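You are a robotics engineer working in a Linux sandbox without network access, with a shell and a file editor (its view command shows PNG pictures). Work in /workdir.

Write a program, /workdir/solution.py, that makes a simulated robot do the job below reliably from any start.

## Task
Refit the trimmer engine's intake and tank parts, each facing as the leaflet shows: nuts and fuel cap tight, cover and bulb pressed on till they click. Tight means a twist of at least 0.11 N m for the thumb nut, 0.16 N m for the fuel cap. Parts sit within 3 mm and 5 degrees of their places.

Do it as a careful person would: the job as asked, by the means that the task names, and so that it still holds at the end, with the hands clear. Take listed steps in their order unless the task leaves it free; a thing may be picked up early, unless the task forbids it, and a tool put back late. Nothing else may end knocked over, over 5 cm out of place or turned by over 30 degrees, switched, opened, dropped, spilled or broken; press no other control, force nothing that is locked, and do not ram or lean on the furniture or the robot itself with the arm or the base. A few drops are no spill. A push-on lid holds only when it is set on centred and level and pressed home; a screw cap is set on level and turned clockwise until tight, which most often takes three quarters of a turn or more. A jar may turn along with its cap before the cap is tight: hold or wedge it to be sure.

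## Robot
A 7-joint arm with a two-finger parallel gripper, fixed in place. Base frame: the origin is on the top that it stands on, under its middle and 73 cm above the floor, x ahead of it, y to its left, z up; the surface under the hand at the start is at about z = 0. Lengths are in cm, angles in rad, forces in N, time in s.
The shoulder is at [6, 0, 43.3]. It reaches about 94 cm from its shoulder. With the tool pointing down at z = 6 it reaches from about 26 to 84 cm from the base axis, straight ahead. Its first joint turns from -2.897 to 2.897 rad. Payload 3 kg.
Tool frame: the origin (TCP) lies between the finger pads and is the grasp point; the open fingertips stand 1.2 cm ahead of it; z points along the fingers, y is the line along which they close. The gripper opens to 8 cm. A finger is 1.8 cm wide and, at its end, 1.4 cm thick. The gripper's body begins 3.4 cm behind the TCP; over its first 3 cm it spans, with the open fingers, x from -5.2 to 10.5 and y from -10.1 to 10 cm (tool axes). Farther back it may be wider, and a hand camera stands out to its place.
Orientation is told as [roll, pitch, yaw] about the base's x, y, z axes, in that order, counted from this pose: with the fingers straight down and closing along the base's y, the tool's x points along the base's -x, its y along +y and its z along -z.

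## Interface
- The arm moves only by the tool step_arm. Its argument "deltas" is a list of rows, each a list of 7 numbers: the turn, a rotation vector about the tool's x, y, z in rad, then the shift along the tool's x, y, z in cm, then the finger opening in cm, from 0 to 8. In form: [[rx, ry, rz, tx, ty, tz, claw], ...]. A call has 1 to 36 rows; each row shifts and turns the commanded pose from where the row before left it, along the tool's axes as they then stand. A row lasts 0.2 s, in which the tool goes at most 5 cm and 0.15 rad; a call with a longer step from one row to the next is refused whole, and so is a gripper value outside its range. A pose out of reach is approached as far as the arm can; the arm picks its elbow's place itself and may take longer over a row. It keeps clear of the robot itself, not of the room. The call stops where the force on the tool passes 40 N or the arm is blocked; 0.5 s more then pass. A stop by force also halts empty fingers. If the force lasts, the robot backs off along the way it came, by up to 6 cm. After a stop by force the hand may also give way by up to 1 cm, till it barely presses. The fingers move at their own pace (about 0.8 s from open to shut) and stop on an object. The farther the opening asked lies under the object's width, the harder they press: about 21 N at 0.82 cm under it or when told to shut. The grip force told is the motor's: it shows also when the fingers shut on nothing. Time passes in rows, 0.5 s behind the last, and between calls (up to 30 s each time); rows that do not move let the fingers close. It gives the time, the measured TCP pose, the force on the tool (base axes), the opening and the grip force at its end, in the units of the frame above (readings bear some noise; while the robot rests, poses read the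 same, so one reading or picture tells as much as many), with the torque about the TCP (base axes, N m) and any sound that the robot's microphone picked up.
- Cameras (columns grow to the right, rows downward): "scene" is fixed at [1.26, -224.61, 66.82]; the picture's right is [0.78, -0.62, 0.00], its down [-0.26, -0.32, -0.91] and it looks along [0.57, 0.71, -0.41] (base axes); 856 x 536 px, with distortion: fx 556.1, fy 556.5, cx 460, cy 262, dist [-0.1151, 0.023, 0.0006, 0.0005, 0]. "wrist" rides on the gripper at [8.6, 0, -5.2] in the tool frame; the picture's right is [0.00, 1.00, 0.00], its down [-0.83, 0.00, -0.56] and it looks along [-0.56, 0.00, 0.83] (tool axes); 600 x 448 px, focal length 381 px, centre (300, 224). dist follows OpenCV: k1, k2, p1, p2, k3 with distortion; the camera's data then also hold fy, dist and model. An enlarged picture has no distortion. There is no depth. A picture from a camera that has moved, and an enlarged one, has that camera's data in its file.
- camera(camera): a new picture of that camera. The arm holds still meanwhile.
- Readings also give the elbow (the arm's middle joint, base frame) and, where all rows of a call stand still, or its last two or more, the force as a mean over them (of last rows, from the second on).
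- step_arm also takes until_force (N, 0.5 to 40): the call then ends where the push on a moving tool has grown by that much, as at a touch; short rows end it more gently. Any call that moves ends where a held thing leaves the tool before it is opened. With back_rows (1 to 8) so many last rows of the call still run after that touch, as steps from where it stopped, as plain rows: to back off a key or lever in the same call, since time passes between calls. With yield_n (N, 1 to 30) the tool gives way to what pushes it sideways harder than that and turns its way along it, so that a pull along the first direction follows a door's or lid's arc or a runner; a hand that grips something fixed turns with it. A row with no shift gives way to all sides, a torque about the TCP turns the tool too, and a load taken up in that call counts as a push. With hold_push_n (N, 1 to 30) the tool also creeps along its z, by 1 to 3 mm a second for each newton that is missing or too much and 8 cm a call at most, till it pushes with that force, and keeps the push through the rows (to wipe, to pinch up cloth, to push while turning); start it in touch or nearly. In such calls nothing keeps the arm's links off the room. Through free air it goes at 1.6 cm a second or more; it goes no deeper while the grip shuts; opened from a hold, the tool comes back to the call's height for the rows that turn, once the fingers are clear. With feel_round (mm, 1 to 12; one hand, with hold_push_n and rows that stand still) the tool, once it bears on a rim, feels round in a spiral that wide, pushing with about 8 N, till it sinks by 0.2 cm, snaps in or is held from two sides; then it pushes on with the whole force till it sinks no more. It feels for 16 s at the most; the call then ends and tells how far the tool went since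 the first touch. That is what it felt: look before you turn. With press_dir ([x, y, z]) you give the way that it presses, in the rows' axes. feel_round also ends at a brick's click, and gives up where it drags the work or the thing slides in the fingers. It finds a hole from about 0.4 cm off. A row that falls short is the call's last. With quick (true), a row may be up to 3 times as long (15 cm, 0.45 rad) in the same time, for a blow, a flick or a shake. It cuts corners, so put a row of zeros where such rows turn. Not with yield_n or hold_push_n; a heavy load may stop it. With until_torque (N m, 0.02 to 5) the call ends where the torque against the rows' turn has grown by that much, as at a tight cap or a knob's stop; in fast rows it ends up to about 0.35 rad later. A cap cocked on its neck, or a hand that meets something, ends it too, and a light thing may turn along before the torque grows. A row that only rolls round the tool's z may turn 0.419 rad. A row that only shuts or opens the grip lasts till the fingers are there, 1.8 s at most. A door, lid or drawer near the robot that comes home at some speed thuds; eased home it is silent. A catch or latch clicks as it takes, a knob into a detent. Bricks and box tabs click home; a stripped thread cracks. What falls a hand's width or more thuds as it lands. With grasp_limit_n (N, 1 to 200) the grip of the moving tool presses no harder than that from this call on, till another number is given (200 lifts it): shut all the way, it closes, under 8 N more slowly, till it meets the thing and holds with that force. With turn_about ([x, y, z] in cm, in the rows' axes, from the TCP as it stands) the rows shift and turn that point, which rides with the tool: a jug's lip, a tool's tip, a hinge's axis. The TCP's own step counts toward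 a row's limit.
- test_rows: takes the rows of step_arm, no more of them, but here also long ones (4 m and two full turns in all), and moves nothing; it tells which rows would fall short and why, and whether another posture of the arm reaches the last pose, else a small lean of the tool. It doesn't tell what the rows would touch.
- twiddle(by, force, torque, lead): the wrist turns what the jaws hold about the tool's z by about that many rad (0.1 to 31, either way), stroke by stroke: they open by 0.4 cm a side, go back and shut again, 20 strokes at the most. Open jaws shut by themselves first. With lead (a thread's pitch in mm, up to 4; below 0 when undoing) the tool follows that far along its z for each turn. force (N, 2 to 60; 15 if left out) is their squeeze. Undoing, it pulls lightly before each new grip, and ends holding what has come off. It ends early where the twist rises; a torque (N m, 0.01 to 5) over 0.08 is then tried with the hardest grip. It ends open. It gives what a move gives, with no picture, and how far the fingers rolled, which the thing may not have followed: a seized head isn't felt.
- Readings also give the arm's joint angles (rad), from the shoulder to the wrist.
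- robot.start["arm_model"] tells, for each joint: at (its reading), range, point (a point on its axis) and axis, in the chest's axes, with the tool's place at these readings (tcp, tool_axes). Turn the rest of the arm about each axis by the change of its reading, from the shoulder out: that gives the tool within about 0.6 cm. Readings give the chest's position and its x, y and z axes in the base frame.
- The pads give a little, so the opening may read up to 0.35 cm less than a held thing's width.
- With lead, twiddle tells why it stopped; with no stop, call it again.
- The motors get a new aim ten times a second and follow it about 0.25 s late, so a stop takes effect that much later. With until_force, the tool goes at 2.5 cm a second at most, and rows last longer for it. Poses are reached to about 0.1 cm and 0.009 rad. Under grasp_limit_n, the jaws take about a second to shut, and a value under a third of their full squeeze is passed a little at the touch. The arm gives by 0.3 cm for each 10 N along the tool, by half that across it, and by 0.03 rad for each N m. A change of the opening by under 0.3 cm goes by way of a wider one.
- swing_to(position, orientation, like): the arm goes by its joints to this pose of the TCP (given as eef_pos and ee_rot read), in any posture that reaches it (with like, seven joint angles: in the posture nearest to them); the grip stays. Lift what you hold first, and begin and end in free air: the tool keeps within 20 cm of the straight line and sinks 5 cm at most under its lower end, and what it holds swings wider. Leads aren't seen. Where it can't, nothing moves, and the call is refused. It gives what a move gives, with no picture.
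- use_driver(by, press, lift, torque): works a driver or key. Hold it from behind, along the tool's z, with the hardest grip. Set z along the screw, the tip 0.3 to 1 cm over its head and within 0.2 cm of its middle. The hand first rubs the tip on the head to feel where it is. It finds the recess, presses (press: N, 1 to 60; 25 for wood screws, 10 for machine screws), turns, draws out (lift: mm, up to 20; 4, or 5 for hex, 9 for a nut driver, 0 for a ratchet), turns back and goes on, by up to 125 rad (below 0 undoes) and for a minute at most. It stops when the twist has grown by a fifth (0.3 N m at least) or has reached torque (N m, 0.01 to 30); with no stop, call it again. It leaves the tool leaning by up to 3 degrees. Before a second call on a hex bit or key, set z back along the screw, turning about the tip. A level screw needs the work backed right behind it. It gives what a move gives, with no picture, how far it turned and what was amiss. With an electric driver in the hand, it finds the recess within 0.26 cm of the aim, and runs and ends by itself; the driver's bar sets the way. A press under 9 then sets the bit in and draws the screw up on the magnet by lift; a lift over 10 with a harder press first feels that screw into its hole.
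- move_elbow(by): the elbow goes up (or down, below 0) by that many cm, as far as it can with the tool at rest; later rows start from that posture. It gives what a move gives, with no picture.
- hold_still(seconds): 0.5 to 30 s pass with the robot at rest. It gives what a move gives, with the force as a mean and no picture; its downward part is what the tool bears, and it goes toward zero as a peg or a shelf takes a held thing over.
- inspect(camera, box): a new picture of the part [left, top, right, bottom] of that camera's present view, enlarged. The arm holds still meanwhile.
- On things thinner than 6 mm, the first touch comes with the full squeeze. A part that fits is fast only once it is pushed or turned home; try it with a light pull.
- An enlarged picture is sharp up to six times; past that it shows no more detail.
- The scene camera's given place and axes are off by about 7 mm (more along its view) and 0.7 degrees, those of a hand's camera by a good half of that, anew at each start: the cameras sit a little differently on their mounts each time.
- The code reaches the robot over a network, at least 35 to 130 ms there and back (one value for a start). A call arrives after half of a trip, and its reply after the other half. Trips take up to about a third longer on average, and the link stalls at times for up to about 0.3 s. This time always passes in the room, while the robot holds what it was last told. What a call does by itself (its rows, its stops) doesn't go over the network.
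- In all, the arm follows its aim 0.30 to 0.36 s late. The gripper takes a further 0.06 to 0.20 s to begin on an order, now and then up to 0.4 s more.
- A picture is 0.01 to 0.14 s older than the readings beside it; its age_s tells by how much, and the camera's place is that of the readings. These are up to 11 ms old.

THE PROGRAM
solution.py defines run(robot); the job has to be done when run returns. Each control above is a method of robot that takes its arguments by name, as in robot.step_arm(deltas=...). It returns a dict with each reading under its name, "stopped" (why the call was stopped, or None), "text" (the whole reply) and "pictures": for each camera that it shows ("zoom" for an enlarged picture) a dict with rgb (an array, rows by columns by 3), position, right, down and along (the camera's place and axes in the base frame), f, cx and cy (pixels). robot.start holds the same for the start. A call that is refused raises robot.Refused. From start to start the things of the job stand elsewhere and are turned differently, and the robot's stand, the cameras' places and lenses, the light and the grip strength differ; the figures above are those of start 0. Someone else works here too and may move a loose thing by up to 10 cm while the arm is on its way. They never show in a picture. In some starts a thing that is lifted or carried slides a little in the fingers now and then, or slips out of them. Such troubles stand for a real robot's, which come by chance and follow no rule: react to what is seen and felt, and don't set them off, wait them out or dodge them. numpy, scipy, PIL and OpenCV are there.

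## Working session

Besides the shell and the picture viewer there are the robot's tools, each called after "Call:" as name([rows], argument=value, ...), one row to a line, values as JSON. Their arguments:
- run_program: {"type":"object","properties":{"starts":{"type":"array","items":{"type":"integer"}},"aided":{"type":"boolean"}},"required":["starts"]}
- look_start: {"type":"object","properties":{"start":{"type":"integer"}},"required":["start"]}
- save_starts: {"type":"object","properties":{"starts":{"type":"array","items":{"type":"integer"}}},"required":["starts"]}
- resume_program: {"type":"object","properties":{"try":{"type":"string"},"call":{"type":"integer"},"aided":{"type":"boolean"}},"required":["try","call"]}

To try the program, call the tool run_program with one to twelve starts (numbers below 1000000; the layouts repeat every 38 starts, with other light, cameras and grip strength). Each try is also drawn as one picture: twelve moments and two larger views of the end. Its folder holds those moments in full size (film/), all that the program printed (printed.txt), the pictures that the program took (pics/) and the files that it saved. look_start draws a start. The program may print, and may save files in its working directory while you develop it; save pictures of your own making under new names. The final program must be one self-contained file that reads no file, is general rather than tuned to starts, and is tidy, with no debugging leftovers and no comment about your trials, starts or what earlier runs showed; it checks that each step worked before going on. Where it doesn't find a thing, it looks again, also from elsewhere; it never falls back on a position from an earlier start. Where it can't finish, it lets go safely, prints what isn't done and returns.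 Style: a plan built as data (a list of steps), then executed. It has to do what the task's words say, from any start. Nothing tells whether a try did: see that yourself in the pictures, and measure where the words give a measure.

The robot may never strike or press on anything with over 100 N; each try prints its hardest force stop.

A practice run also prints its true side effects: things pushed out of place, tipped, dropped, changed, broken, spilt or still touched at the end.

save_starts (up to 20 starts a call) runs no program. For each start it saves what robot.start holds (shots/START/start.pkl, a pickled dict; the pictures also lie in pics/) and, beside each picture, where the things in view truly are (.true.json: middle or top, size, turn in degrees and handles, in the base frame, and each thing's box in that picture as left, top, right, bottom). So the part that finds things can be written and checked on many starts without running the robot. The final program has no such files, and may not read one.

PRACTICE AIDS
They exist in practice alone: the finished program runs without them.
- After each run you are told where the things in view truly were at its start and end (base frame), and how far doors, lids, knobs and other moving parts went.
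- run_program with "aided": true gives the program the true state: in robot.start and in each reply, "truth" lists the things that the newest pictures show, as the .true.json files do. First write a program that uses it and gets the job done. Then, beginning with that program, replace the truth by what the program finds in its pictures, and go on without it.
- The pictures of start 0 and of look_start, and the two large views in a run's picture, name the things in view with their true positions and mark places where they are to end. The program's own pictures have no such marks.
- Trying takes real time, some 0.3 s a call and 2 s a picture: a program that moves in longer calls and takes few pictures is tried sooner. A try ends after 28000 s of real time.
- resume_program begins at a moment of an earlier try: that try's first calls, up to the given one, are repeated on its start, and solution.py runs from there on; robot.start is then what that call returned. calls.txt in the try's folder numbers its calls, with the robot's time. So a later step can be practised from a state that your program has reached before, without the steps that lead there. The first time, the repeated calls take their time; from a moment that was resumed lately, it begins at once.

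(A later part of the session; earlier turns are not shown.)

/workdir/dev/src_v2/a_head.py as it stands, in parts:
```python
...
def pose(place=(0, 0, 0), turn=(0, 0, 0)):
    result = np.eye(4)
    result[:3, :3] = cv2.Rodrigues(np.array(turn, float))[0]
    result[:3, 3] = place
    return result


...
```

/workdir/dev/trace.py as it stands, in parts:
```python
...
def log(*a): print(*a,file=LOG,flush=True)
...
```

Call:
run_program(starts=[0,4,8,11,12,13,15,17,18,19], aided=true)

```text
start 0: the program ran to its end; ended at 5462 s after 4870 calls; force stops 0; side effects: none; picture: runs/031_start0/film.png
truly, at the start (base frame, cm): intake gasket middle [38.0, -15.0, 3.1], turned 45.0 degrees; spacer block middle [37.5, 0.0, 2.0], turned 45.0 degrees; carburettor middle [29.2, -7.9, 2.6], turned 45.0 degrees; choke plate middle [44.2, -8.8, 3.8], turned 45.0 degrees; air box middle [25.5, 4.2, 1.9], turned 45.0 degrees; air filter middle [68.9, 30.8, 2.2], turned 45.0 degrees; fuel strainer middle [83.4, 30.4, 2.5], turned 45.0 degrees; thumb nut middle [73.2, 20.2, 2.1], turned 45.0 degrees; thumb nut middle [77.4, 24.4, 2.1], turned 45.0 degrees; filter cover middle [61.5, 38.9, 2.6], turned 45.0 degrees; fuel cap middle [77.8, 38.2, 2.7], turned 45.0 degrees; primer bulb middle [71.1, 44.9, 2.6], turned 45.0 degrees; leaflet middle [35.4, 44.0, 13.3], turned 52.0 degrees
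truly, at the end (base frame, cm): spacer block middle [46.1, 20.2, 12.0], turned 45.0 degrees; carburettor middle [46.4, 20.2, 14.1], turned 44.0 degrees; air box middle [46.2, 20.4, 16.7], turned 44.0 degrees; filter cover middle [46.2, 20.4, 18.3], turned 44.0 degrees; fuel cap middle [54.3, 8.2, 11.1], turned 46.0 degrees; primer bulb middle [58.8, 12.7, 11.4], turned 17.0 degrees; trimmer engine middle [50.4, 16.8, 9.5], turned 45.0 degrees; brown work board middle [50.9, 15.6, 1.5], turned 45.0 degrees; leaflet middle [35.4, 44.0, 13.3], turned 52.0 degrees
truly, parts that move: white mailer left front ear turns from 90 (shut) to 0 (open) degrees: -0 at the start, -0 to -0 on the way, -0 at the end; white mailer front wall turns from 90 (shut) to 0 (open) degrees: 0 at the start, 0 to 0 on the way, 0 at the end
carburettor: a move was cut short (fumbled)
air box: a move was cut short (fumbled)
thumb nut: a move was cut short (fumbled)
thumb nut: it does not come to lie as it should
thumb nut: it does not come to lie as it should
thumb nut: it does not come to lie as it should
thumb nut: it does not come to lie as it should
thumb nut: it does not come to lie as it should
thumb nut: it does not come to lie as it should
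thumb nut: it does not come to lie as it should
FAILED the thumb nut could not be fitted
fuel strainer: a move was cut short (fumbled)
primer bulb: a move was cut short (fumbled)

start 4: the program ran to its end; ended at 2345 s after 1638 calls; force stops 0; side effects: none; picture: runs/031_start4/film.png
truly, at the start (base frame, cm): intake gasket middle [38.0, -15.0, 3.1], turned 45.0 degrees; spacer block middle [37.5, 0.0, 2.0], turned 45.0 degrees; carburettor middle [29.2, -7.9, 2.6], turned 45.0 degrees; choke plate middle [44.2, -8.8, 3.8], turned 45.0 degrees; air box middle [25.5, 4.2, 1.9], turned 45.0 degrees; air filter middle [68.9, 30.8, 2.2], turned 45.0 degrees; fuel strainer middle [83.4, 30.4, 2.5], turned 45.0 degrees; thumb nut middle [73.2, 20.2, 2.1], turned 45.0 degrees; thumb nut middle [77.4, 24.4, 2.1], turned 45.0 degrees; filter cover middle [61.5, 38.9, 2.6], turned 45.0 degrees; fuel cap middle [77.8, 38.2, 2.7], turned 45.0 degrees; primer bulb middle [71.1, 44.9, 2.6], turned 45.0 degrees; trimmer engine middle [50.4, 16.8, 9.5], turned 45.0 degrees; brown work board middle [50.9, 15.6, 1.5], turned 45.0 degrees; leaflet middle [26.4, 37.6, 13.3], turned 54.0 degrees
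truly, at the end (base frame, cm): spacer block middle [46.0, 20.3, 12.0], turned 45.0 degrees; carburettor middle [46.3, 20.1, 14.1], turned 45.0 degrees; air box middle [46.1, 20.3, 16.7], turned 44.0 degrees; filter cover middle [46.1, 20.3, 18.2], turned 44.0 degrees; fuel cap middle [54.2, 8.2, 11.1], turned 48.0 degrees; primer bulb middle [58.7, 12.7, 11.4], turned 59.0 degrees; trimmer engine middle [50.3, 16.8, 9.5], turned 45.0 degrees; brown work board middle [50.9, 15.6, 1.5], turned 45.0 degrees; leaflet middle [26.4, 37.6, 13.3], turned 54.0 degrees
intake gasket: a move was cut short (fumbled)
intake gasket: it is not where it was last seen
intake gasket: a move was cut short (stopped in row 3: the force on the tool changed by as much as was asked; the commanded pose now lies on the row's line, as far along as the tool got)
choke plate: a move was cut short (fumbled)
choke plate: the fingers closed on nothing
choke plate: the fingers closed on nothing
fuel strainer: a move was cut short (fumbled)

start 8: the program ran to its end; ended at 4786 s after 3423 calls; force stops 0; side effects: none; picture: runs/031_start8/film.png
truly, at the start (base frame, cm): intake gasket middle [38.0, -15.0, 3.1], turned 45.0 degrees; spacer block middle [37.5, 0.0, 2.0], turned 45.0 degrees; carburettor middle [29.2, -7.9, 2.6], turned 45.0 degrees; choke plate middle [44.2, -8.8, 3.8], turned 45.0 degrees; air box middle [25.5, 4.2, 1.9], turned 45.0 degrees; air filter middle [68.9, 30.8, 2.2], turned 45.0 degrees; fuel strainer middle [83.4, 30.4, 2.5], turned 45.0 degrees; thumb nut middle [73.2, 20.2, 2.1], turned 45.0 degrees; thumb nut middle [77.4, 24.4, 2.1], turned 45.0 degrees; filter cover middle [61.5, 38.9, 2.6], turned 45.0 degrees; fuel cap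 middle [77.8, 38.2, 2.7], turned 45.0 degrees; primer bulb middle [71.1, 44.9, 2.6], turned 45.0 degrees; trimmer engine middle [50.4, 16.8, 9.5], turned 45.0 degrees; brown work board middle [50.9, 15.6, 1.5], turned 45.0 degrees; leaflet middle [32.0, 40.4, 13.3], turned 39.0 degrees
truly, at the end (base frame, cm): spacer block middle [46.2, 20.3, 12.0], turned 44.0 degrees; carburettor middle [46.3, 20.1, 14.1], turned 44.0 degrees; air box middle [46.2, 20.3, 16.7], turned 44.0 degrees; filter cover middle [46.2, 20.3, 18.3], turned 44.0 degrees; fuel cap middle [54.3, 8.2, 11.1], turned 49.0 degrees; primer bulb middle [58.8, 12.7, 11.4], turned -157.0 degrees; trimmer engine middle [50.4, 16.8, 9.5], turned 45.0 degrees; brown work board middle [50.9, 15.6, 1.5], turned 45.0 degrees; leaflet middle [32.0, 40.4, 13.3], turned 39.0 degrees
truly, parts that move: white mailer left front ear turns from 90 (shut) to 0 (open) degrees: -0 at the start, -0 to -0 on the way, -0 at the end; white mailer front wall turns from 90 (shut) to 0 (open) degrees: 0 at the start, 0 to 0 on the way, 0 at the end; white mailer left inner wall turns from 90 (shut) to 0 (open) degrees: -0 at the start, -0 to -0 on the way, -0 at the end
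intake gasket: a move was cut short (fumbled)
intake gasket: a move was cut short (stopped in row 11: the held thing left the tool; the commanded pose is now the measured one)
intake gasket: it does not come to lie as it should
intake gasket: it does not come to lie as it should
carburettor: a move was cut short (fumbled)
fuel strainer: a move was cut short (fumbled)
primer bulb: a move was cut short (fumbled)

start 11: the program ran to its end; ended at 4284 s after 3148 calls; force stops 0; side effects: none; picture: runs/031_start11/film.png
truly, at the start (base frame, cm): intake gasket middle [38.0, -15.0, 3.1], turned 45.0 degrees; spacer block middle [37.5, 0.0, 2.0], turned 45.0 degrees; carburettor middle [29.2, -8.0, 2.6], turned 45.0 degrees; choke plate middle [44.2, -8.8, 3.8], turned 45.0 degrees; air box middle [25.5, 4.2, 1.9], turned 45.0 degrees; air filter middle [68.9, 30.8, 2.2], turned 45.0 degrees; fuel strainer middle [83.4, 30.4, 2.5], turned 45.0 degrees; thumb nut middle [73.2, 20.2, 2.1], turned 45.0 degrees; thumb nut middle [77.4, 24.4, 2.1], turned 45.0 degrees; filter cover middle [61.5, 38.9, 2.6], turned 45.0 degrees; fuel cap middle [77.8, 38.2, 2.7], turned 45.0 degrees; primer bulb middle [71.1, 44.9, 2.6], turned 45.0 degrees; trimmer engine middle [50.4, 16.8, 9.5], turned 45.0 degrees; brown work board middle [50.9, 15.6, 1.5], turned 45.0 degrees
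truly, at the end (base frame, cm): spacer block middle [46.1, 20.3, 12.0], turned 45.0 degrees; carburettor middle [46.4, 20.1, 14.1], turned 45.0 degrees; air box middle [46.1, 20.3, 16.7], turned 45.0 degrees; thumb nut middle [60.3, 19.5, 3.3], turned 51.0 degrees; filter cover middle [46.1, 20.3, 18.3], turned 45.0 degrees; fuel cap middle [54.2, 8.2, 11.1], turned 50.0 degrees; primer bulb middle [58.8, 12.7, 11.4], turned 60.0 degrees; trimmer engine middle [50.4, 16.8, 9.5], turned 45.0 degrees; brown work board middle [50.9, 15.6, 1.5], turned 45.0 degrees; leaflet middle [36.6, 43.5, 13.3], turned 42.0 degrees
spacer block: a move was cut short (fumbled)
air box: a move was cut short (fumbled)
thumb nut: a move was cut short (fumbled)
thumb nut: it is not where it was last seen
thumb nut: it is not where it was last seen
thumb nut: it is not where it was last seen
thumb nut: it is not where it was last seen
thumb nut: it is not where it was last seen
thumb nut: it is not where it was last seen
thumb nut: it is not where it was last seen
FAILED the thumb nut could not be fitted
air filter: a move was cut short (fumbled)
filter cover: a move was cut short (fumbled)
filter cover: a move was cut short (stopped in row 29: the held thing left the tool; the commanded pose is now the measured one)
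fuel strainer: a move was cut short (fumbled)

start 12: the program ran to its end; ended at 1312 s after 840 calls; force stops 0; side effects: none; picture: runs/031_start12/film.png
truly, at the start (base frame, cm): intake gasket middle [38.0, -15.0, 3.1], turned 45.0 degrees; spacer block middle [37.5, 0.0, 2.0], turned 45.0 degrees; carburettor middle [29.2, -7.9, 2.6], turned 45.0 degrees; choke plate middle [44.2, -8.8, 3.8], turned 45.0 degrees; air box middle [25.5, 4.2, 1.9], turned 45.0 degrees; air filter middle [68.9, 30.8, 2.2], turned 45.0 degrees; fuel strainer middle [83.4, 30.4, 2.5], turned 45.0 degrees; thumb nut middle [73.2, 20.2, 2.1], turned 45.0 degrees; thumb nut middle [77.4, 24.4, 2.1], turned 45.0 degrees; filter cover middle [61.5, 38.9, 2.6], turned 45.0 degrees; fuel cap middle [77.8, 38.2, 2.7], turned 45.0 degrees; trimmer engine middle [50.4, 16.8, 9.5], turned 45.0 degrees; brown work board middle [50.9, 15.6, 1.5], turned 45.0 degrees; leaflet middle [28.7, 33.5, 13.3], turned 49.0 degrees
truly, at the end (base frame, cm): spacer block middle [46.1, 20.3, 12.0], turned 45.0 degrees; carburettor middle [46.4, 20.0, 14.1], turned 45.0 degrees; air box middle [46.2, 20.4, 16.7], turned 45.0 degrees; filter cover middle [46.2, 20.4, 18.2], turned 45.0 degrees; fuel cap middle [54.3, 8.2, 11.1], turned 50.0 degrees; primer bulb middle [58.8, 12.7, 11.4], turned 60.0 degrees; trimmer engine middle [50.4, 16.8, 9.5], turned 45.0 degrees; brown work board middle [50.9, 15.6, 1.5], turned 45.0 degrees; leaflet middle [28.7, 33.5, 13.3], turned 49.0 degrees
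truly, parts that move: white mailer left front ear turns from 90 (shut) to 0 (open) degrees: -0 at the start, -0 to -0 on the way, -0 at the end; white mailer front wall turns from 90 (shut) to 0 (open) degrees: 0 at the start, 0 to 0 on the way, 0 at the end
intake gasket: a move was cut short (fumbled)
thumb nut: a move was cut short (fumbled)
air filter: a move was cut short (fumbled)

start 13: the program ran to its end; ended at 2042 s after 1268 calls; force stops 0; side effects: none; picture: runs/031_start13/film.png
truly, at the start (base frame, cm): intake gasket middle [38.0, -15.0, 3.1], turned 45.0 degrees; spacer block middle [37.5, 0.0, 2.0], turned 45.0 degrees; carburettor middle [29.2, -7.9, 2.6], turned 45.0 degrees; choke plate middle [44.2, -8.8, 3.8], turned 45.0 degrees; air box middle [25.5, 4.2, 1.9], turned 45.0 degrees; air filter middle [68.9, 30.8, 2.2], turned 45.0 degrees; fuel strainer middle [83.4, 30.4, 2.5], turned 45.0 degrees; thumb nut middle [73.2, 20.2, 2.1], turned 45.0 degrees; thumb nut middle [77.4, 24.4, 2.1], turned 45.0 degrees; filter cover middle [61.5, 38.9, 2.6], turned 45.0 degrees; fuel cap middle [77.8, 38.2, 2.7], turned 45.0 degrees; primer bulb middle [71.1, 44.9, 2.6], turned 45.0 degrees; trimmer engine middle [50.4, 16.8, 9.5], turned 45.0 degrees; brown work board middle [50.9, 15.6, 1.5], turned 45.0 degrees
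truly, at the end (base frame, cm): intake gasket middle [46.2, 20.2, 11.1], turned 45.0 degrees; spacer block middle [46.1, 20.3, 12.0], turned 45.0 degrees; carburettor middle [46.4, 20.2, 14.1], turned -136.0 degrees; air box middle [46.2, 20.4, 16.7], turned 44.0 degrees; filter cover middle [46.2, 20.4, 18.3], turned 45.0 degrees; fuel cap middle [54.3, 8.2, 11.1], turned 50.0 degrees; primer bulb middle [58.8, 12.7, 11.4], turned 23.0 degrees; trimmer engine middle [50.4, 16.8, 9.5], turned 45.0 degrees; brown work board middle [50.9, 15.6, 1.5], turned 45.0 degrees; leaflet middle [33.2, 43.6, 13.3], turned 47.0 degrees
carburettor: a move was cut short (fumbled)
choke plate: a move was cut short (stopped in row 31: the held thing left the tool; the commanded pose is now the measured one)
thumb nut: a move was cut short (fumbled)
thumb nut: a move was cut short (fumbled)
primer bulb: a move was cut short (fumbled)

start 15: the program ran to its end; ended at 3568 s after 2811 calls; force stops 0; side effects: none; picture: runs/031_start15/film.png
truly, at the start (base frame, cm): intake gasket middle [38.0, -15.0, 3.1], turned 45.0 degrees; spacer block middle [37.5, 0.0, 2.0], turned 45.0 degrees; carburettor middle [29.2, -8.0, 2.6], turned 45.0 degrees; choke plate middle [44.2, -8.8, 3.8], turned 45.0 degrees; air box middle [25.5, 4.2, 1.9], turned 45.0 degrees; air filter middle [68.9, 30.8, 2.2], turned 45.0 degrees; fuel strainer middle [83.4, 30.4, 2.5], turned 45.0 degrees; thumb nut middle [73.2, 20.2, 2.1], turned 45.0 degrees; filter cover middle [61.5, 38.9, 2.6], turned 45.0 degrees; fuel cap middle [77.8, 38.2, 2.7], turned 45.0 degrees; primer bulb middle [71.1, 44.9, 2.6], turned 45.0 degrees; trimmer engine middle [50.4, 16.8, 9.5],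 turned 45.0 degrees; brown work board middle [50.9, 15.6, 1.5], turned 45.0 degrees
truly, at the end (base frame, cm): spacer block middle [46.2, 20.2, 12.0], turned 45.0 degrees; carburettor middle [46.4, 20.1, 14.1], turned 45.0 degrees; air box middle [46.1, 20.3, 16.7], turned 45.0 degrees; thumb nut middle [59.6, 18.6, 3.2], turned 42.0 degrees; filter cover middle [46.1, 20.3, 18.3], turned 45.0 degrees; fuel cap middle [54.3, 8.2, 11.1], turned -142.0 degrees; primer bulb middle [58.8, 12.7, 11.4], turned 60.0 degrees; trimmer engine middle [50.4, 16.8, 9.5], turned 45.0 degrees; brown work board middle [50.9, 15.6, 1.5], turned 45.0 degrees; leaflet middle [32.4, 41.5, 13.3], turned 47.0 degrees
truly, parts that move: white mailer left front ear turns from 90 (shut) to 0 (open) degrees: -0 at the start, -0 to -0 on the way, -0 at the end; white mailer front wall turns from 90 (shut) to 0 (open) degrees: 0 at the start, 0 to 0 on the way, 0 at the end; white mailer left inner wall turns from 90 (shut) to 0 (open) degrees: -0 at the start, -0 to -0 on the way, -0 at the end
carburettor: it is not where it was last seen
carburettor: a move was cut short (fumbled)
thumb nut: a move was cut short (fumbled)
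thumb nut: it is not where it was last seen
thumb nut: it is not where it was last seen
thumb nut: it is not where it was last seen
thumb nut: it is not where it was last seen
thumb nut: it is not where it was last seen
thumb nut: it is not where it was last seen
thumb nut: it is not where it was last seen
FAILED the thumb nut could not be fitted
fuel strainer: a move was cut short (fumbled)
fuel cap: a move was cut short (fumbled)

start 17: the program ran to its end; ended at 2318 s after 1553 calls; force stops 0; side effects: none; picture: runs/031_start17/film.png
truly, at the start (base frame, cm): intake gasket middle [38.0, -15.0, 3.1], turned 45.0 degrees; spacer block middle [37.5, 0.0, 2.0], turned 45.0 degrees; carburettor middle [29.2, -8.0, 2.6], turned 45.0 degrees; choke plate middle [44.2, -8.8, 3.8], turned 45.0 degrees; air box middle [25.5, 4.2, 1.9], turned 45.0 degrees; air filter middle [68.9, 30.8, 2.2], turned 45.0 degrees; fuel strainer middle [83.4, 30.4, 2.5], turned 45.0 degrees; thumb nut middle [73.2, 20.2, 2.1], turned 45.0 degrees; thumb nut middle [77.4, 24.4, 2.1], turned 45.0 degrees; filter cover middle [61.5, 38.9, 2.6], turned 45.0 degrees; fuel cap middle [77.8, 38.2, 2.7], turned 45.0 degrees; primer bulb middle [71.1, 44.9, 2.6], turned 45.0 degrees; leaflet middle [30.5, 37.5, 13.3], turned 45.0 degrees; trimmer engine middle [50.4, 16.8, 9.5], turned 45.0 degrees; brown work board middle [50.9, 15.6, 1.5], turned 45.0 degrees
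truly, at the end (base frame, cm): spacer block middle [46.1, 20.3, 12.0], turned 44.0 degrees; carburettor middle [46.3, 20.1, 14.1], turned 45.0 degrees; air box middle [46.1, 20.3, 16.7], turned 44.0 degrees; filter cover middle [46.1, 20.3, 18.3], turned -136.0 degrees; fuel cap middle [54.2, 8.2, 11.1], turned 50.0 degrees; primer bulb middle [58.8, 12.7, 11.4], turned 11.0 degrees; trimmer engine middle [50.3, 16.8, 9.5], turned 45.0 degrees; brown work board middle [50.9, 15.6, 1.5], turned 45.0 degrees; leaflet middle [30.5, 37.5, 13.3], turned 45.0 degrees
truly, parts that move: white mailer left front ear turns from 90 (shut) to 0 (open) degrees: -0 at the start, -0 to -0 on the way, -0 at the end; white mailer front wall turns from 90 (shut) to 0 (open) degrees: 0 at the start, 0 to 0 on the way, 0 at the end
choke plate: a move was cut short (fumbled)
choke plate: it does not come to lie as it should
filter cover: a move was cut short (fumbled)
primer bulb: a move was cut short (fumbled)

start 18: the program ran to its end; ended at 2211 s after 1527 calls; force stops 0; side effects: none; picture: runs/031_start18/film.png
truly, at the start (base frame, cm): intake gasket middle [38.0, -15.0, 3.1], turned 45.0 degrees; spacer block middle [37.5, 0.0, 2.0], turned 45.0 degrees; carburettor middle [29.2, -7.9, 2.6], turned 45.0 degrees; choke plate middle [44.2, -8.8, 3.8], turned 45.0 degrees; air box middle [25.5, 4.2, 1.9], turned 45.0 degrees; air filter middle [68.9, 30.8, 2.2], turned 45.0 degrees; fuel strainer middle [83.4, 30.4, 2.5], turned 45.0 degrees; thumb nut middle [73.2, 20.2, 2.1], turned 45.0 degrees; thumb nut middle [77.4, 24.4, 2.1], turned 45.0 degrees; filter cover middle [61.5, 38.9, 2.6], turned 45.0 degrees; fuel cap middle [77.8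, 38.2, 2.7], turned 45.0 degrees; primer bulb middle [71.1, 44.9, 2.6], turned 45.0 degrees; leaflet middle [24.1, 41.5, 13.3], turned 24.0 degrees; trimmer engine middle [50.4, 16.8, 9.5], turned 45.0 degrees
truly, at the end (base frame, cm): spacer block middle [46.1, 20.3, 12.0], turned 44.0 degrees; carburettor middle [46.3, 20.2, 14.1], turned 44.0 degrees; air box middle [46.1, 20.3, 16.7], turned 44.0 degrees; filter cover middle [46.1, 20.3, 18.3], turned 44.0 degrees; fuel cap middle [54.3, 8.2, 11.1], turned 50.0 degrees; primer bulb middle [58.8, 12.7, 11.4], turned 59.0 degrees; trimmer engine middle [50.3, 16.8, 9.5], turned 45.0 degrees; brown work board middle [50.9, 15.6, 1.5], turned 45.0 degrees; leaflet middle [24.1, 41.5, 13.3], turned 24.0 degrees
truly, parts that move: white mailer left front ear turns from 90 (shut) to 0 (open) degrees: -0 at the start, -0 to -0 on the way, -0 at the end; white mailer front wall turns from 90 (shut) to 0 (open) degrees: 0 at the start, 0 to 0 on the way, 0 at the end; white mailer left inner wall turns from 90 (shut) to 0 (open) degrees: -0 at the start, -0 to -0 on the way, -0 at the end
spacer block: a move was cut short (stopped in row 12: the held thing left the tool; the commanded pose is now the measured one)
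air box: it is not where it was last seen
thumb nut: a move was cut short (fumbled)
air filter: a move was cut short (fumbled)
filter cover: a move was cut short (fumbled)
fuel strainer: a move was cut short (fumbled)

start 19: the program ran to its end; ended at 2125 s after 1523 calls; force stops 0; side effects: none; picture: runs/031_start19/film.png
truly, at the start (base frame, cm): intake gasket middle [38.0, -15.0, 3.1], turned 45.0 degrees; spacer block middle [37.5, 0.0, 2.0], turned 45.0 degrees; carburettor middle [29.2, -7.9, 2.6], turned 45.0 degrees; choke plate middle [44.2, -8.8, 3.8], turned 45.0 degrees; air box middle [25.5, 4.2, 1.9], turned 45.0 degrees; air filter middle [68.9, 30.8, 2.2], turned 45.0 degrees; fuel strainer middle [83.4, 30.4, 2.5], turned 45.0 degrees; thumb nut middle [73.2, 20.2, 2.1], turned 45.0 degrees; thumb nut middle [77.4, 24.4, 2.1], turned 45.0 degrees; filter cover middle [61.5, 38.9, 2.6], turned 45.0 degrees; fuel cap middle [77.8, 38.2, 2.7], turned 45.0 degrees; trimmer engine middle [50.4, 16.8, 9.5], turned 45.0 degrees; brown work board middle [50.9, 15.6, 1.5], turned 45.0 degrees
truly, at the end (base frame, cm): spacer block middle [46.2, 20.3, 12.0], turned 45.0 degrees; carburettor middle [46.4, 20.1, 14.1], turned -136.0 degrees; air box middle [46.2, 20.3, 16.7], turned 44.0 degrees; filter cover middle [46.2, 20.3, 18.3], turned 43.0 degrees; fuel cap middle [54.3, 8.2, 11.1], turned -37.0 degrees; primer bulb middle [58.8, 12.7, 11.4], turned 60.0 degrees; trimmer engine middle [50.4, 16.8, 9.5], turned 45.0 degrees; brown work board middle [50.9, 15.6, 1.5], turned 45.0 degrees; leaflet middle [35.4, 45.4, 13.3], turned 40.0 degrees
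truly, parts that move: white mailer left front ear turns from 90 (shut) to 0 (open) degrees: -0 at the start, -0 to -0 on the way, -0 at the end
intake gasket: a move was cut short (fumbled)
spacer block: a move was cut short (fumbled)
carburettor: a move was cut short (fumbled)
air box: a move was cut short (fumbled)
thumb nut: it is not where it was last seen
thumb nut: a move was cut short (fumbled)
fuel cap: a move was cut short (fumbled)
```

```bash
cd /workdir; grep -h CPU runs/031*/log.txt | tr '\n' ' '; cat > rec.sh <<'EOF'
#!/bin/bash
# rec.sh run pattern n
grep -E "TROUBLE|best_setting|best_grasp|TRUTH|FAILED|look_again" runs/$1/log.txt | grep -E "$2" | awk '!/look_again/ || / 0\.[0-4][0-9]* \[/' | sed -E "s/a move was cut short//; s/DID //; s/; the commanded pose.*\)//; s/, /,/g; s/\('[a-z ]*',/(/g; s/best_//; s/(intake|thumb|plate|fuel|primer|block) //; s/\(\[[-0-9.,]*\],/(/g; s/believed/~/" | grep -vE "^grasp [a-z ]*$" | uniq | cut -c1-130 | head -${3:-30}
EOF
echo; echo == 0; ./rec.sh 031_start0 nut 22; echo == 4; ./rec.sh 031_start4 "gasket|choke" 36; echo == 8;  ./rec.sh 031_start8 gasket 24; echo == 17; ./rec.sh 031_start17 choke 20; echo == 11; ./rec.sh 031_start11 nut 8; echo == 15; ./rec.sh 031_start15 nut 8;  echo == 13; ./rec.sh 031_start13 carb 8; echo == 19; ./rec.sh 031_start19 carb 8
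```

```text
CPU 1229.002148861 MB 336 CPU 1149.922026917 MB 335 CPU 136.441041521 MB 324 CPU 415.769910173 MB 335 CPU 778.408706502 MB 331 CPU 537.470526421 MB 337 CPU 343.355791587 MB 325 CPU 371.349395908 MB 332 CPU 540.792928998 MB 336 CPU 1432.302176357 MB 342 
== 0
grasp nut  w1.50 play1.6 [77.5,24.4,3.2] yaw0.52 roll-0.00 lean-0.00
grasp nut  w1.50 play1.6 [73.2,20.1,3.2] yaw0.52 roll0.00 lean0.00
TROUBLE set_on nut  (fumbled) call 581
TRUTH [(113,[0.0,-0.3,6.6]),(0,[2.0,-0.0,6.7])] ~ [47.01,19.5,18.01] yaw 132 tilt 113
grasp nut  w2.22 play1.6 [45.6,19.9,18.5] yaw0.26 roll0.00 lean-0.00
setting nut  [46.2,-3.7,3.4] yaw-0.79 roll-0.00 lean0.90 part [45.81,-4.39,1.99] yaw 87 tilt 84
TRUTH [(90,[-16.9,-16.8,-9.0]),(0,[2.0,-0.0,6.7])] ~ [45.92,-4.33,1.98] yaw 80 tilt 89
grasp nut  w1.50 play1.6 [46.2,-2.8,2.7] yaw1.39 roll-0.00 lean0.40
setting nut  [41.9,-1.6,3.3] yaw0.39 roll-0.00 lean-0.45 part [41.49,-1.81,1.7] yaw 24 tilt 41
TRUTH [(90,[-17.6,-12.8,-9.0]),(0,[2.0,-0.0,6.7])] ~ [41.99,-1.55,2.02] yaw 23 tilt 90
grasp nut  w1.55 play1.6 [43.0,-1.1,2.7] yaw0.40 roll-0.00 lean0.20
setting nut  [41.9,-1.6,2.9] yaw0.39 roll-0.00 lean-0.45 part [41.52,-1.83,1.82] yaw 23 tilt 53
TRUTH [(90,[-17.7,-12.8,-9.0]),(0,[2.0,-0.0,6.7])] ~ [41.91,-1.6,1.97] yaw -155 tilt 90
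grasp nut  w1.50 play1.6 [43.4,-0.9,2.6] yaw0.44 roll0.00 lean0.30
setting nut  [41.9,-1.6,3.4] yaw0.39 roll0.00 lean-0.50 part [41.3,-1.89,1.73] yaw -157 tilt 44
TRUTH [(90,[-17.9,-12.8,-9.0]),(0,[2.0,-0.0,6.7])] ~ [41.77,-1.72,1.98] yaw -158 tilt 90
TROUBLE fit nut it does not come to lie as it should call 1143
TRUTH [(90,[-17.9,-12.8,-9.0]),(0,[2.0,-0.0,6.7])] ~ [41.77,-1.74,2.01] yaw -158 tilt 90
grasp nut  w1.60 play1.6 [42.3,-1.5,2.8] yaw0.38 roll0.00 lean0.30
setting nut  [41.9,-1.6,2.9] yaw0.39 roll-0.00 lean-0.45 part [41.97,-1.57,1.77] yaw -157 tilt 48
TRUTH [(90,[-17.2,-13.1,-9.0]),(0,[2.0,-0.0,6.7])] ~ [42.48,-1.4,2.03] yaw 22 tilt 90
grasp nut  w1.50 play1.6 [43.9,-0.8,2.7] yaw0.39 roll-0.00 lean0.20
== 4
grasp gasket  w3.20 play1.6 [38.0,-15.0,3.4] yaw0.79 roll-0.00 lean0.00
TROUBLE set_on gasket  (fumbled) call 139
TRUTH [(0,[-24.0,-18.6,-7.3])] ~ [42.25,-9.81,3.44] yaw 45 tilt 1
grasp gasket  w5.58 play1.6 [41.2,-8.7,4.6] yaw-0.78 roll-0.01 lean-0.30
setting gasket  [35.6,6.9,2.6] yaw1.18 roll-0.00 lean-0.20 part [36.1,8.17,1.31] yaw 158 tilt 6
TRUTH [(0,[-15.4,-1.3,-9.6])] ~ [36.22,8.48,1.15] yaw -22 tilt 0
grasp gasket  w5.58 play1.6 [35.9,7.7,2.4] yaw1.19 roll0.00 lean-0.00
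SEE look_again gasket pic 228 0.07 [37.208  8.986  1.144] yaw -36.3 tilt 0.1
TROUBLE take gasket it is not where it was last seen call 464
TRUTH [(0,[-17.9,2.9,-9.6])] ~ [31.36,9.68,1.16] yaw -22 tilt 0
grasp gasket  w3.20 play0.8 [31.4,9.7,2.4] yaw2.76 roll-0.00 lean0.00
TROUBLE take gasket  (stopped in row 3: the force on the tool changed by as much as was asked call 581
TRUTH [(0,[-17.9,2.9,-9.6])] ~ [31.37,9.7,1.16] yaw -22 tilt 0
grasp gasket  w3.20 play0.8 [31.4,9.7,2.4] yaw-0.38 roll0.01 lean0.00
grasp choke  w3.40 play1.6 [43.1,-10.4,3.7] yaw0.96 roll0.00 lean0.00
TROUBLE set_on choke  (fumbled) call 776
TRUTH [(170,[-0.3,-7.1,-0.7])] ~ [50.64,16.37,11.03] yaw 111 tilt 170
grasp choke  w3.38 play1.6 [51.7,13.7,11.6] yaw1.93 roll0.14 lean-0.30
TROUBLE take choke the fingers closed on nothing call 902
TRUTH [(170,[-0.3,-7.1,-0.7])] ~ [50.66,16.38,11.03] yaw 109 tilt 170
grasp choke  w3.38 play1.6 [51.3,14.7,11.8] yaw1.90 roll0.14 lean-0.30
TROUBLE take choke the fingers closed on nothing call 1005
TRUTH [(170,[-0.3,-7.1,-0.7])] ~ [50.65,16.39,11.07] yaw 109 tilt 170
grasp choke  w1.35 play1.6 [52.3,11.7,11.6] yaw1.90 roll0.13 lean-0.70
setting choke  [33.4,-3.7,7.4] yaw-0.00 roll0.00 lean1.50 part [30.19,-3.76,3.57] yaw 0 tilt 60
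TRUTH [(0,[-27.1,-6.5,-8.9])] ~ [30.16,-3.59,1.17] yaw 1 tilt 1
grasp choke  w3.40 play1.6 [30.2,-3.6,2.4] yaw0.02 roll-0.01 lean-0.00
== 8
grasp gasket  w3.20 play1.6 [38.0,-15.0,3.5] yaw0.79 roll-0.00 lean0.00
TROUBLE set_on gasket  (fumbled) call 128
TRUTH [(0,[-25.5,-19.3,-7.4])] ~ [41.8,-11.39,3.5] yaw -134 tilt 0
grasp gasket  w3.20 play1.6 [41.8,-11.4,4.7] yaw0.80 roll-0.01 lean0.00
TROUBLE set_on gasket  (stopped in row 11: the held thing left the tool call 243
TRUTH [(180,[-11.9,-12.2,-8.5])] ~ [46.38,3.25,2.39] yaw 177 tilt 0
grasp gasket  w5.70 play1.6 [46.2,1.7,3.6] yaw1.31 roll-0.00 lean-0.00
setting gasket  [35.6,6.9,2.4] yaw1.18 roll0.00 lean0.00 part [36.0,8.34,1.18] yaw 169 tilt 0
TRUTH [(180,[-15.3,-1.4,-9.7])] ~ [36.28,8.55,1.23] yaw -23 tilt 0
grasp gasket  w5.58 play1.6 [36.0,7.8,2.4] yaw1.16 roll-0.00 lean-0.00
setting gasket  [35.6,6.9,2.4] yaw1.18 roll0.00 lean0.00 part [35.97,7.6,1.17] yaw -23 tilt 0
TRUTH [(180,[-16.1,-1.6,-9.7])] ~ [35.94,7.83,1.21] yaw -22 tilt 0
grasp gasket  w5.58 play1.6 [35.6,7.1,2.4] yaw1.18 roll-0.00 lean-0.00
setting gasket  [35.6,6.9,2.5] yaw1.18 roll0.00 lean0.00 part [35.86,7.58,1.17] yaw -22 tilt 0
TRUTH [(180,[-16.2,-1.6,-9.7])] ~ [35.87,7.7,1.2] yaw 157 tilt 0
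grasp gasket  w5.58 play1.6 [35.4,6.6,2.4] yaw1.17 roll-0.00 lean-0.00
setting gasket  [35.6,6.9,2.4] yaw1.18 roll0.00 lean0.00 part [36.05,7.9,1.17] yaw 157 tilt 0
TRUTH [(180,[-15.9,-1.6,-9.7])] ~ [36.08,7.91,1.22] yaw -23 tilt 0
TROUBLE fit gasket it does not come to lie as it should call 999
TRUTH [(180,[-15.9,-1.6,-9.7])] ~ [36.1,7.91,1.22] yaw 157 tilt 0
grasp gasket  w5.58 play1.6 [36.2,8.3,2.4] yaw1.17 roll-0.00 lean-0.00
setting gasket  [35.6,6.9,2.4] yaw1.18 roll0.00 lean0.00 part [35.47,6.5,1.17] yaw 158 tilt 0
TRUTH [(180,[-17.3,-2.2,-9.7])] ~ [35.45,6.56,1.22] yaw 157 tilt 1
grasp gasket  w5.58 play1.6 [35.3,6.2,2.4] yaw1.18 roll-0.01 lean-0.00
== 17
grasp choke  w3.40 play1.6 [43.2,-9.8,3.7] yaw0.78 roll0.00 lean0.00
TROUBLE set_on choke  (fumbled) call 203
TRUTH [(55,[1.4,1.5,6.2])] ~ [45.56,20.99,16.75] yaw 45 tilt 56
grasp choke  w0.65 play1.6 [48.6,25.5,18.1] yaw-0.79 roll-0.00 lean0.40
setting choke  [36.6,-0.5,3.6] yaw-0.79 roll0.00 lean0.95 part [33.01,-4.43,1.9] yaw 45 tilt 24
TRUTH [(0,[-25.4,-8.2,-9.0])] ~ [33.04,-4.4,1.2] yaw 46 tilt 1
grasp choke  w3.38 play1.6 [34.0,-3.4,2.6] yaw0.81 roll-0.02 lean-0.00
setting choke  [36.6,-0.5,2.7] yaw0.79 roll0.00 lean0.00 part [35.62,-1.51,1.22] yaw 45 tilt 1
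TRUTH [(0,[-21.5,-8.0,-9.0])] ~ [35.58,-1.56,1.15] yaw 45 tilt 1
grasp choke  w3.38 play1.6 [36.6,-0.6,2.5] yaw0.79 roll-0.01 lean-0.00
setting choke  [36.6,-0.5,2.5] yaw0.79 roll0.00 lean0.00 part [35.58,-1.56,1.2] yaw 45 tilt 0
TRUTH [(0,[-21.5,-8.0,-9.0])] ~ [35.62,-1.55,1.17] yaw 45 tilt 1
grasp choke  w3.38 play1.6 [37.3,0.2,2.6] yaw0.79 roll-0.01 lean-0.00
setting choke  [36.6,-0.5,2.6] yaw0.79 roll0.00 lean0.00 part [34.82,-2.29,1.21] yaw 45 tilt 0
TRUTH [(0,[-22.7,-8.0,-9.0])] ~ [34.84,-2.36,1.2] yaw 45 tilt 1
TROUBLE fit choke it does not come to lie as it should call 794
TRUTH [(0,[-22.7,-8.0,-9.0])] ~ [34.85,-2.36,1.21] yaw 45 tilt 1
grasp choke  w3.40 play1.6 [34.8,-2.4,2.4] yaw0.79 roll-0.01 lean-0.01
== 11
grasp nut  w1.50 play1.6 [77.4,24.4,3.2] yaw0.52 roll-0.00 lean-0.00
grasp nut  w1.50 play1.6 [73.2,20.1,3.2] yaw0.52 roll0.00 lean0.00
TROUBLE set_on nut  (fumbled) call 520
TRUTH [(0,[9.5,-10.5,-7.7]),(0,[2.0,-0.0,6.7])] ~ [60.31,19.56,2.37] yaw -85 tilt 1
grasp nut  w7.50 play1.6 [60.4,22.6,4.6] yaw0.26 roll0.00 lean0.60
SEE look_again nut pic 252 0.41 [60.298 19.56   2.363] yaw -84.9 tilt 0.5
TROUBLE take nut it is not where it was last seen call 704
TRUTH [(0,[9.5,-10.5,-7.7]),(0,[2.0,-0.0,6.7])] ~ [60.32,19.57,2.38] yaw -43 tilt 0
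== 15
grasp nut  w1.50 play1.6 [77.4,24.4,3.2] yaw0.52 roll0.00 lean0.00
grasp nut  w1.50 play1.6 [73.2,20.2,3.2] yaw0.52 roll0.00 lean0.00
TROUBLE set_on nut  (fumbled) call 544
TRUTH [(90,[8.3,-10.7,-7.8]),(0,[2.0,-0.0,6.7])] ~ [73.25,20.16,1.2] yaw 0 tilt 0
grasp nut  w1.50 play1.6 [73.2,20.2,3.2] yaw0.00 roll-0.00 lean0.00
SEE look_again nut pic 282 0.02 [73.362 19.628  1.202] yaw 0.0 tilt 0.0
TROUBLE take nut it is not where it was last seen call 730
TRUTH [(90,[8.3,-10.7,-7.8]),(0,[2.0,-0.0,6.7])] ~ [73.25,20.16,1.2] yaw 0 tilt 0
== 13
grasp carburettor  w5.40 play1.6 [29.0,-7.8,3.4] yaw-0.78 roll0.00 lean-0.00
TROUBLE set_on carburettor  (fumbled) call 177
TRUTH [(180,[-23.8,-10.4,-8.4])] ~ [36.65,-4.22,1.18] yaw 170 tilt 1
grasp carburettor  w5.40 play1.6 [36.7,-4.2,3.4] yaw1.39 roll-0.00 lean0.01
== 19
grasp carburettor  w5.40 play1.6 [29.0,-7.8,3.4] yaw-0.79 roll-0.00 lean-0.00
TROUBLE set_on carburettor  (fumbled) call 538
TRUTH [(180,[-23.7,17.3,-9.6])] ~ [17.39,15.65,0.09] yaw -112 tilt 1
grasp carburettor  w5.38 play1.6 [18.6,15.2,3.0] yaw-0.39 roll-0.02 lean0.80
setting carburettor  [38.7,-0.6,4.2] yaw2.36 roll0.00 lean0.80 part [39.66,-1.47,1.2] yaw 45 tilt 0
TRUTH [(180,[-20.1,-10.6,-8.4])] ~ [39.27,-1.2,1.18] yaw 45 tilt 0
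grasp carburettor  w5.40 play1.6 [39.3,-1.2,3.4] yaw-0.79 roll0.00 lean-0.00
```

```bash
cd /workdir; grep -E "examine carb.*credit 0\.[5-9]|TRUTH.*carb" runs/031_start{13,19,0,8,15}/log.txt | sed 's/runs.031_//; s/log.txt//' | cut -c1-130; grep -B4 "closed on nothing" runs/031_start4/log.txt | sed -E 's/ q \[[^]]*\]//' | cut -c1-170; grep -B2 "call 581" runs/031_start4/log.txt | cut -c1-200; grep "examine thumb" runs/031_start15/log.txt | head -5
```

```text
start13/:DID examine carburettor  at [36.7, -3.9, 2.6] credit 0.71 [36.65, -4.22, 1.18] yaw 170 tilt 1 pic 149
start13/:TRUTH [('carburettor', [36.7, -3.9, 2.6], 180, [-23.8, -10.4, -8.4])] believed [36.65, -4.22, 1.18] yaw 170 tilt 1
start19/:DID examine carburettor  at [17.5, 15.7, 2.6] credit 0.69 [17.39, 15.65, 0.09] yaw -112 tilt 1 pic 299
start19/:TRUTH [('carburettor', [17.2, 15.8, 1.4], 180, [-23.7, 17.3, -9.6])] believed [17.39, 15.65, 0.09] yaw -112 tilt 1
start19/:DID examine carburettor  at [39.5, -1.4, 2.6] credit 0.67 [39.27, -1.2, 1.18] yaw 45 tilt 0 pic 346
start19/:TRUTH [('carburettor', [39.4, -1.4, 2.6], 180, [-20.1, -10.6, -8.4])] believed [39.27, -1.2, 1.18] yaw 45 tilt 0
start0/:DID examine carburettor  at [44.8, 19.6, 20.2] credit 0.67 [46.03, 20.17, 17.85] yaw 45 tilt 0 pic 134
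start0/:TRUTH [('carburettor', [46.2, 20.0, 19.2], 0, [-0.2, -0.2, 8.2])] believed [46.03, 20.17, 17.85] yaw 45 tilt 0
start8/:DID examine carburettor  at [35.2, -17.5, 5.8] credit 0.61 [34.3, -18.64, 3.9] yaw 49 tilt 90 pic 1113
start8/:TRUTH [('carburettor', [35.4, -17.8, 3.9], 90, [-34.6, -19.3, -7.1])] believed [34.3, -18.64, 3.9] yaw 49 tilt 90
start8/:DID examine carburettor  at [36.7, 1.6, 2.6] credit 0.70 [36.46, 1.46, 1.19] yaw 111 tilt 0 pic 1186
start8/:TRUTH [('carburettor', [36.7, 1.5, 2.6], 0, [-20.0, -6.6, -8.4])] believed [36.46, 1.46, 1.19] yaw 111 tilt 0
start15/:DID examine carburettor  at [32.1, -14.3, 2.6] credit 0.72 [31.86, -14.08, 1.2] yaw 48 tilt 0 pic 138
start15/:TRUTH [('carburettor', [32.0, -14.2, 2.6], 0, [-34.4, -14.4, -8.4])] believed [31.86, -14.08, 1.2] yaw 48 tilt 0
start15/:DID examine carburettor  at [45.8, 19.9, 17.0] credit 0.69 [46.22, 20.25, 12.71] yaw 45 tilt 0 pic 197
start15/:TRUTH [('carburettor', [46.4, 20.1, 14.1], 0, [0.0, -0.3, 3.1])] believed [46.22, 20.25, 12.71] yaw 45 tilt 0
    . 1076.7 [51.74, 13.72, 12.15] [0.148, -0.295, 1.887] F [-0.36, 0.49, 4.44] T [-0.06, 0.16, -0.03] g 4.97 0.0 
    . 1078.3 [51.74, 13.71, 12.15] [0.147, -0.295, 1.887] F [-0.1, 0.1, 1.0] T [0.02, 0.04, -0.02] g 4.97 0.1 ["stopped in row 6: the force on the tool changed by as much
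    . 1083.8 [51.72, 13.71, 12.14] [0.147, -0.295, 1.888] F [0.01, -0.2, 0.07] T [-0.01, -0.02, -0.05] g 0.0 32.6 
    . 1084.9 [51.72, 13.71, 12.14] [0.147, -0.295, 1.888] F [0.27, -0.14, 0.08] T [-0.01, -0.04, 0.03] g 0.0 33.3 
TROUBLE take choke plate the fingers closed on nothing call 902
--
    . 1204.4 [51.36, 14.69, 12.36] [0.148, -0.299, 1.852] F [-0.36, -1.38, 4.87] T [-0.08, 0.14, -0.01] g 5.02 0.8 
    . 1205.6 [51.35, 14.69, 12.37] [0.148, -0.299, 1.852] F [0.5, 0.0, 0.6] T [0.01, 0.03, -0.01] g 5.02 0.0 ["stopped in row 4: the force on the tool changed by as much 
    . 1211.6 [51.36, 14.69, 12.36] [0.148, -0.299, 1.852] F [0.05, -0.03, 0.08] T [0.02, 0.03, 0.01] g 0.0 0.1 
    . 1212.7 [51.35, 14.69, 12.36] [0.148, -0.299, 1.852] F [0.0, -0.03, -0.13] T [0.01, 0.03, -0.03] g 0.0 0.0 
TROUBLE take choke plate the fingers closed on nothing call 1005
SEE look_again intake gasket pic 293 0.93 [31.383  9.663  1.13 ] yaw -22.0 tilt 0.3
    . 636.2 [31.28, 9.63, 3.17] [0.007, -0.002, 2.759] F [-0.9, 0.5, 1.0] T [0.0, 0.02, -0.01] g 3.96 0.1 q [0.36, 0.69, 0.01, 2.87, 0.02, -0.42, -2.41] ["stopped in row 3: the force on the tool chang
TROUBLE take intake gasket a move was cut short (stopped in row 3: the force on the tool changed by as much as was asked; the commanded pose now lies on the row's line, as far along as the tool got) c
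DID examine thumb nut  at [73.2, 20.2, 2.1] credit 0.12 [76.65, 16.88, 1.16] yaw 136 tilt 107 pic 261
DID examine thumb nut  at [60.3, 18.2, 2.6] credit 0.33 [60.27, 19.0, 3.65] yaw -141 tilt 98 pic 266
DID examine thumb nut  at [47.9, 22.8, 20.2] credit 0.28 [47.69, 21.62, 18.5] yaw -26 tilt 24 pic 271
DID examine thumb nut  at [46.9, 19.6, 11.4] credit 0.20 [45.93, 20.38, 12.74] yaw 134 tilt 116 pic 276
DID examine thumb nut  at [43.4, -8.7, 3.4] credit 0.15 [43.12, -10.8, 2.28] yaw 45 tilt 77 pic 281
```

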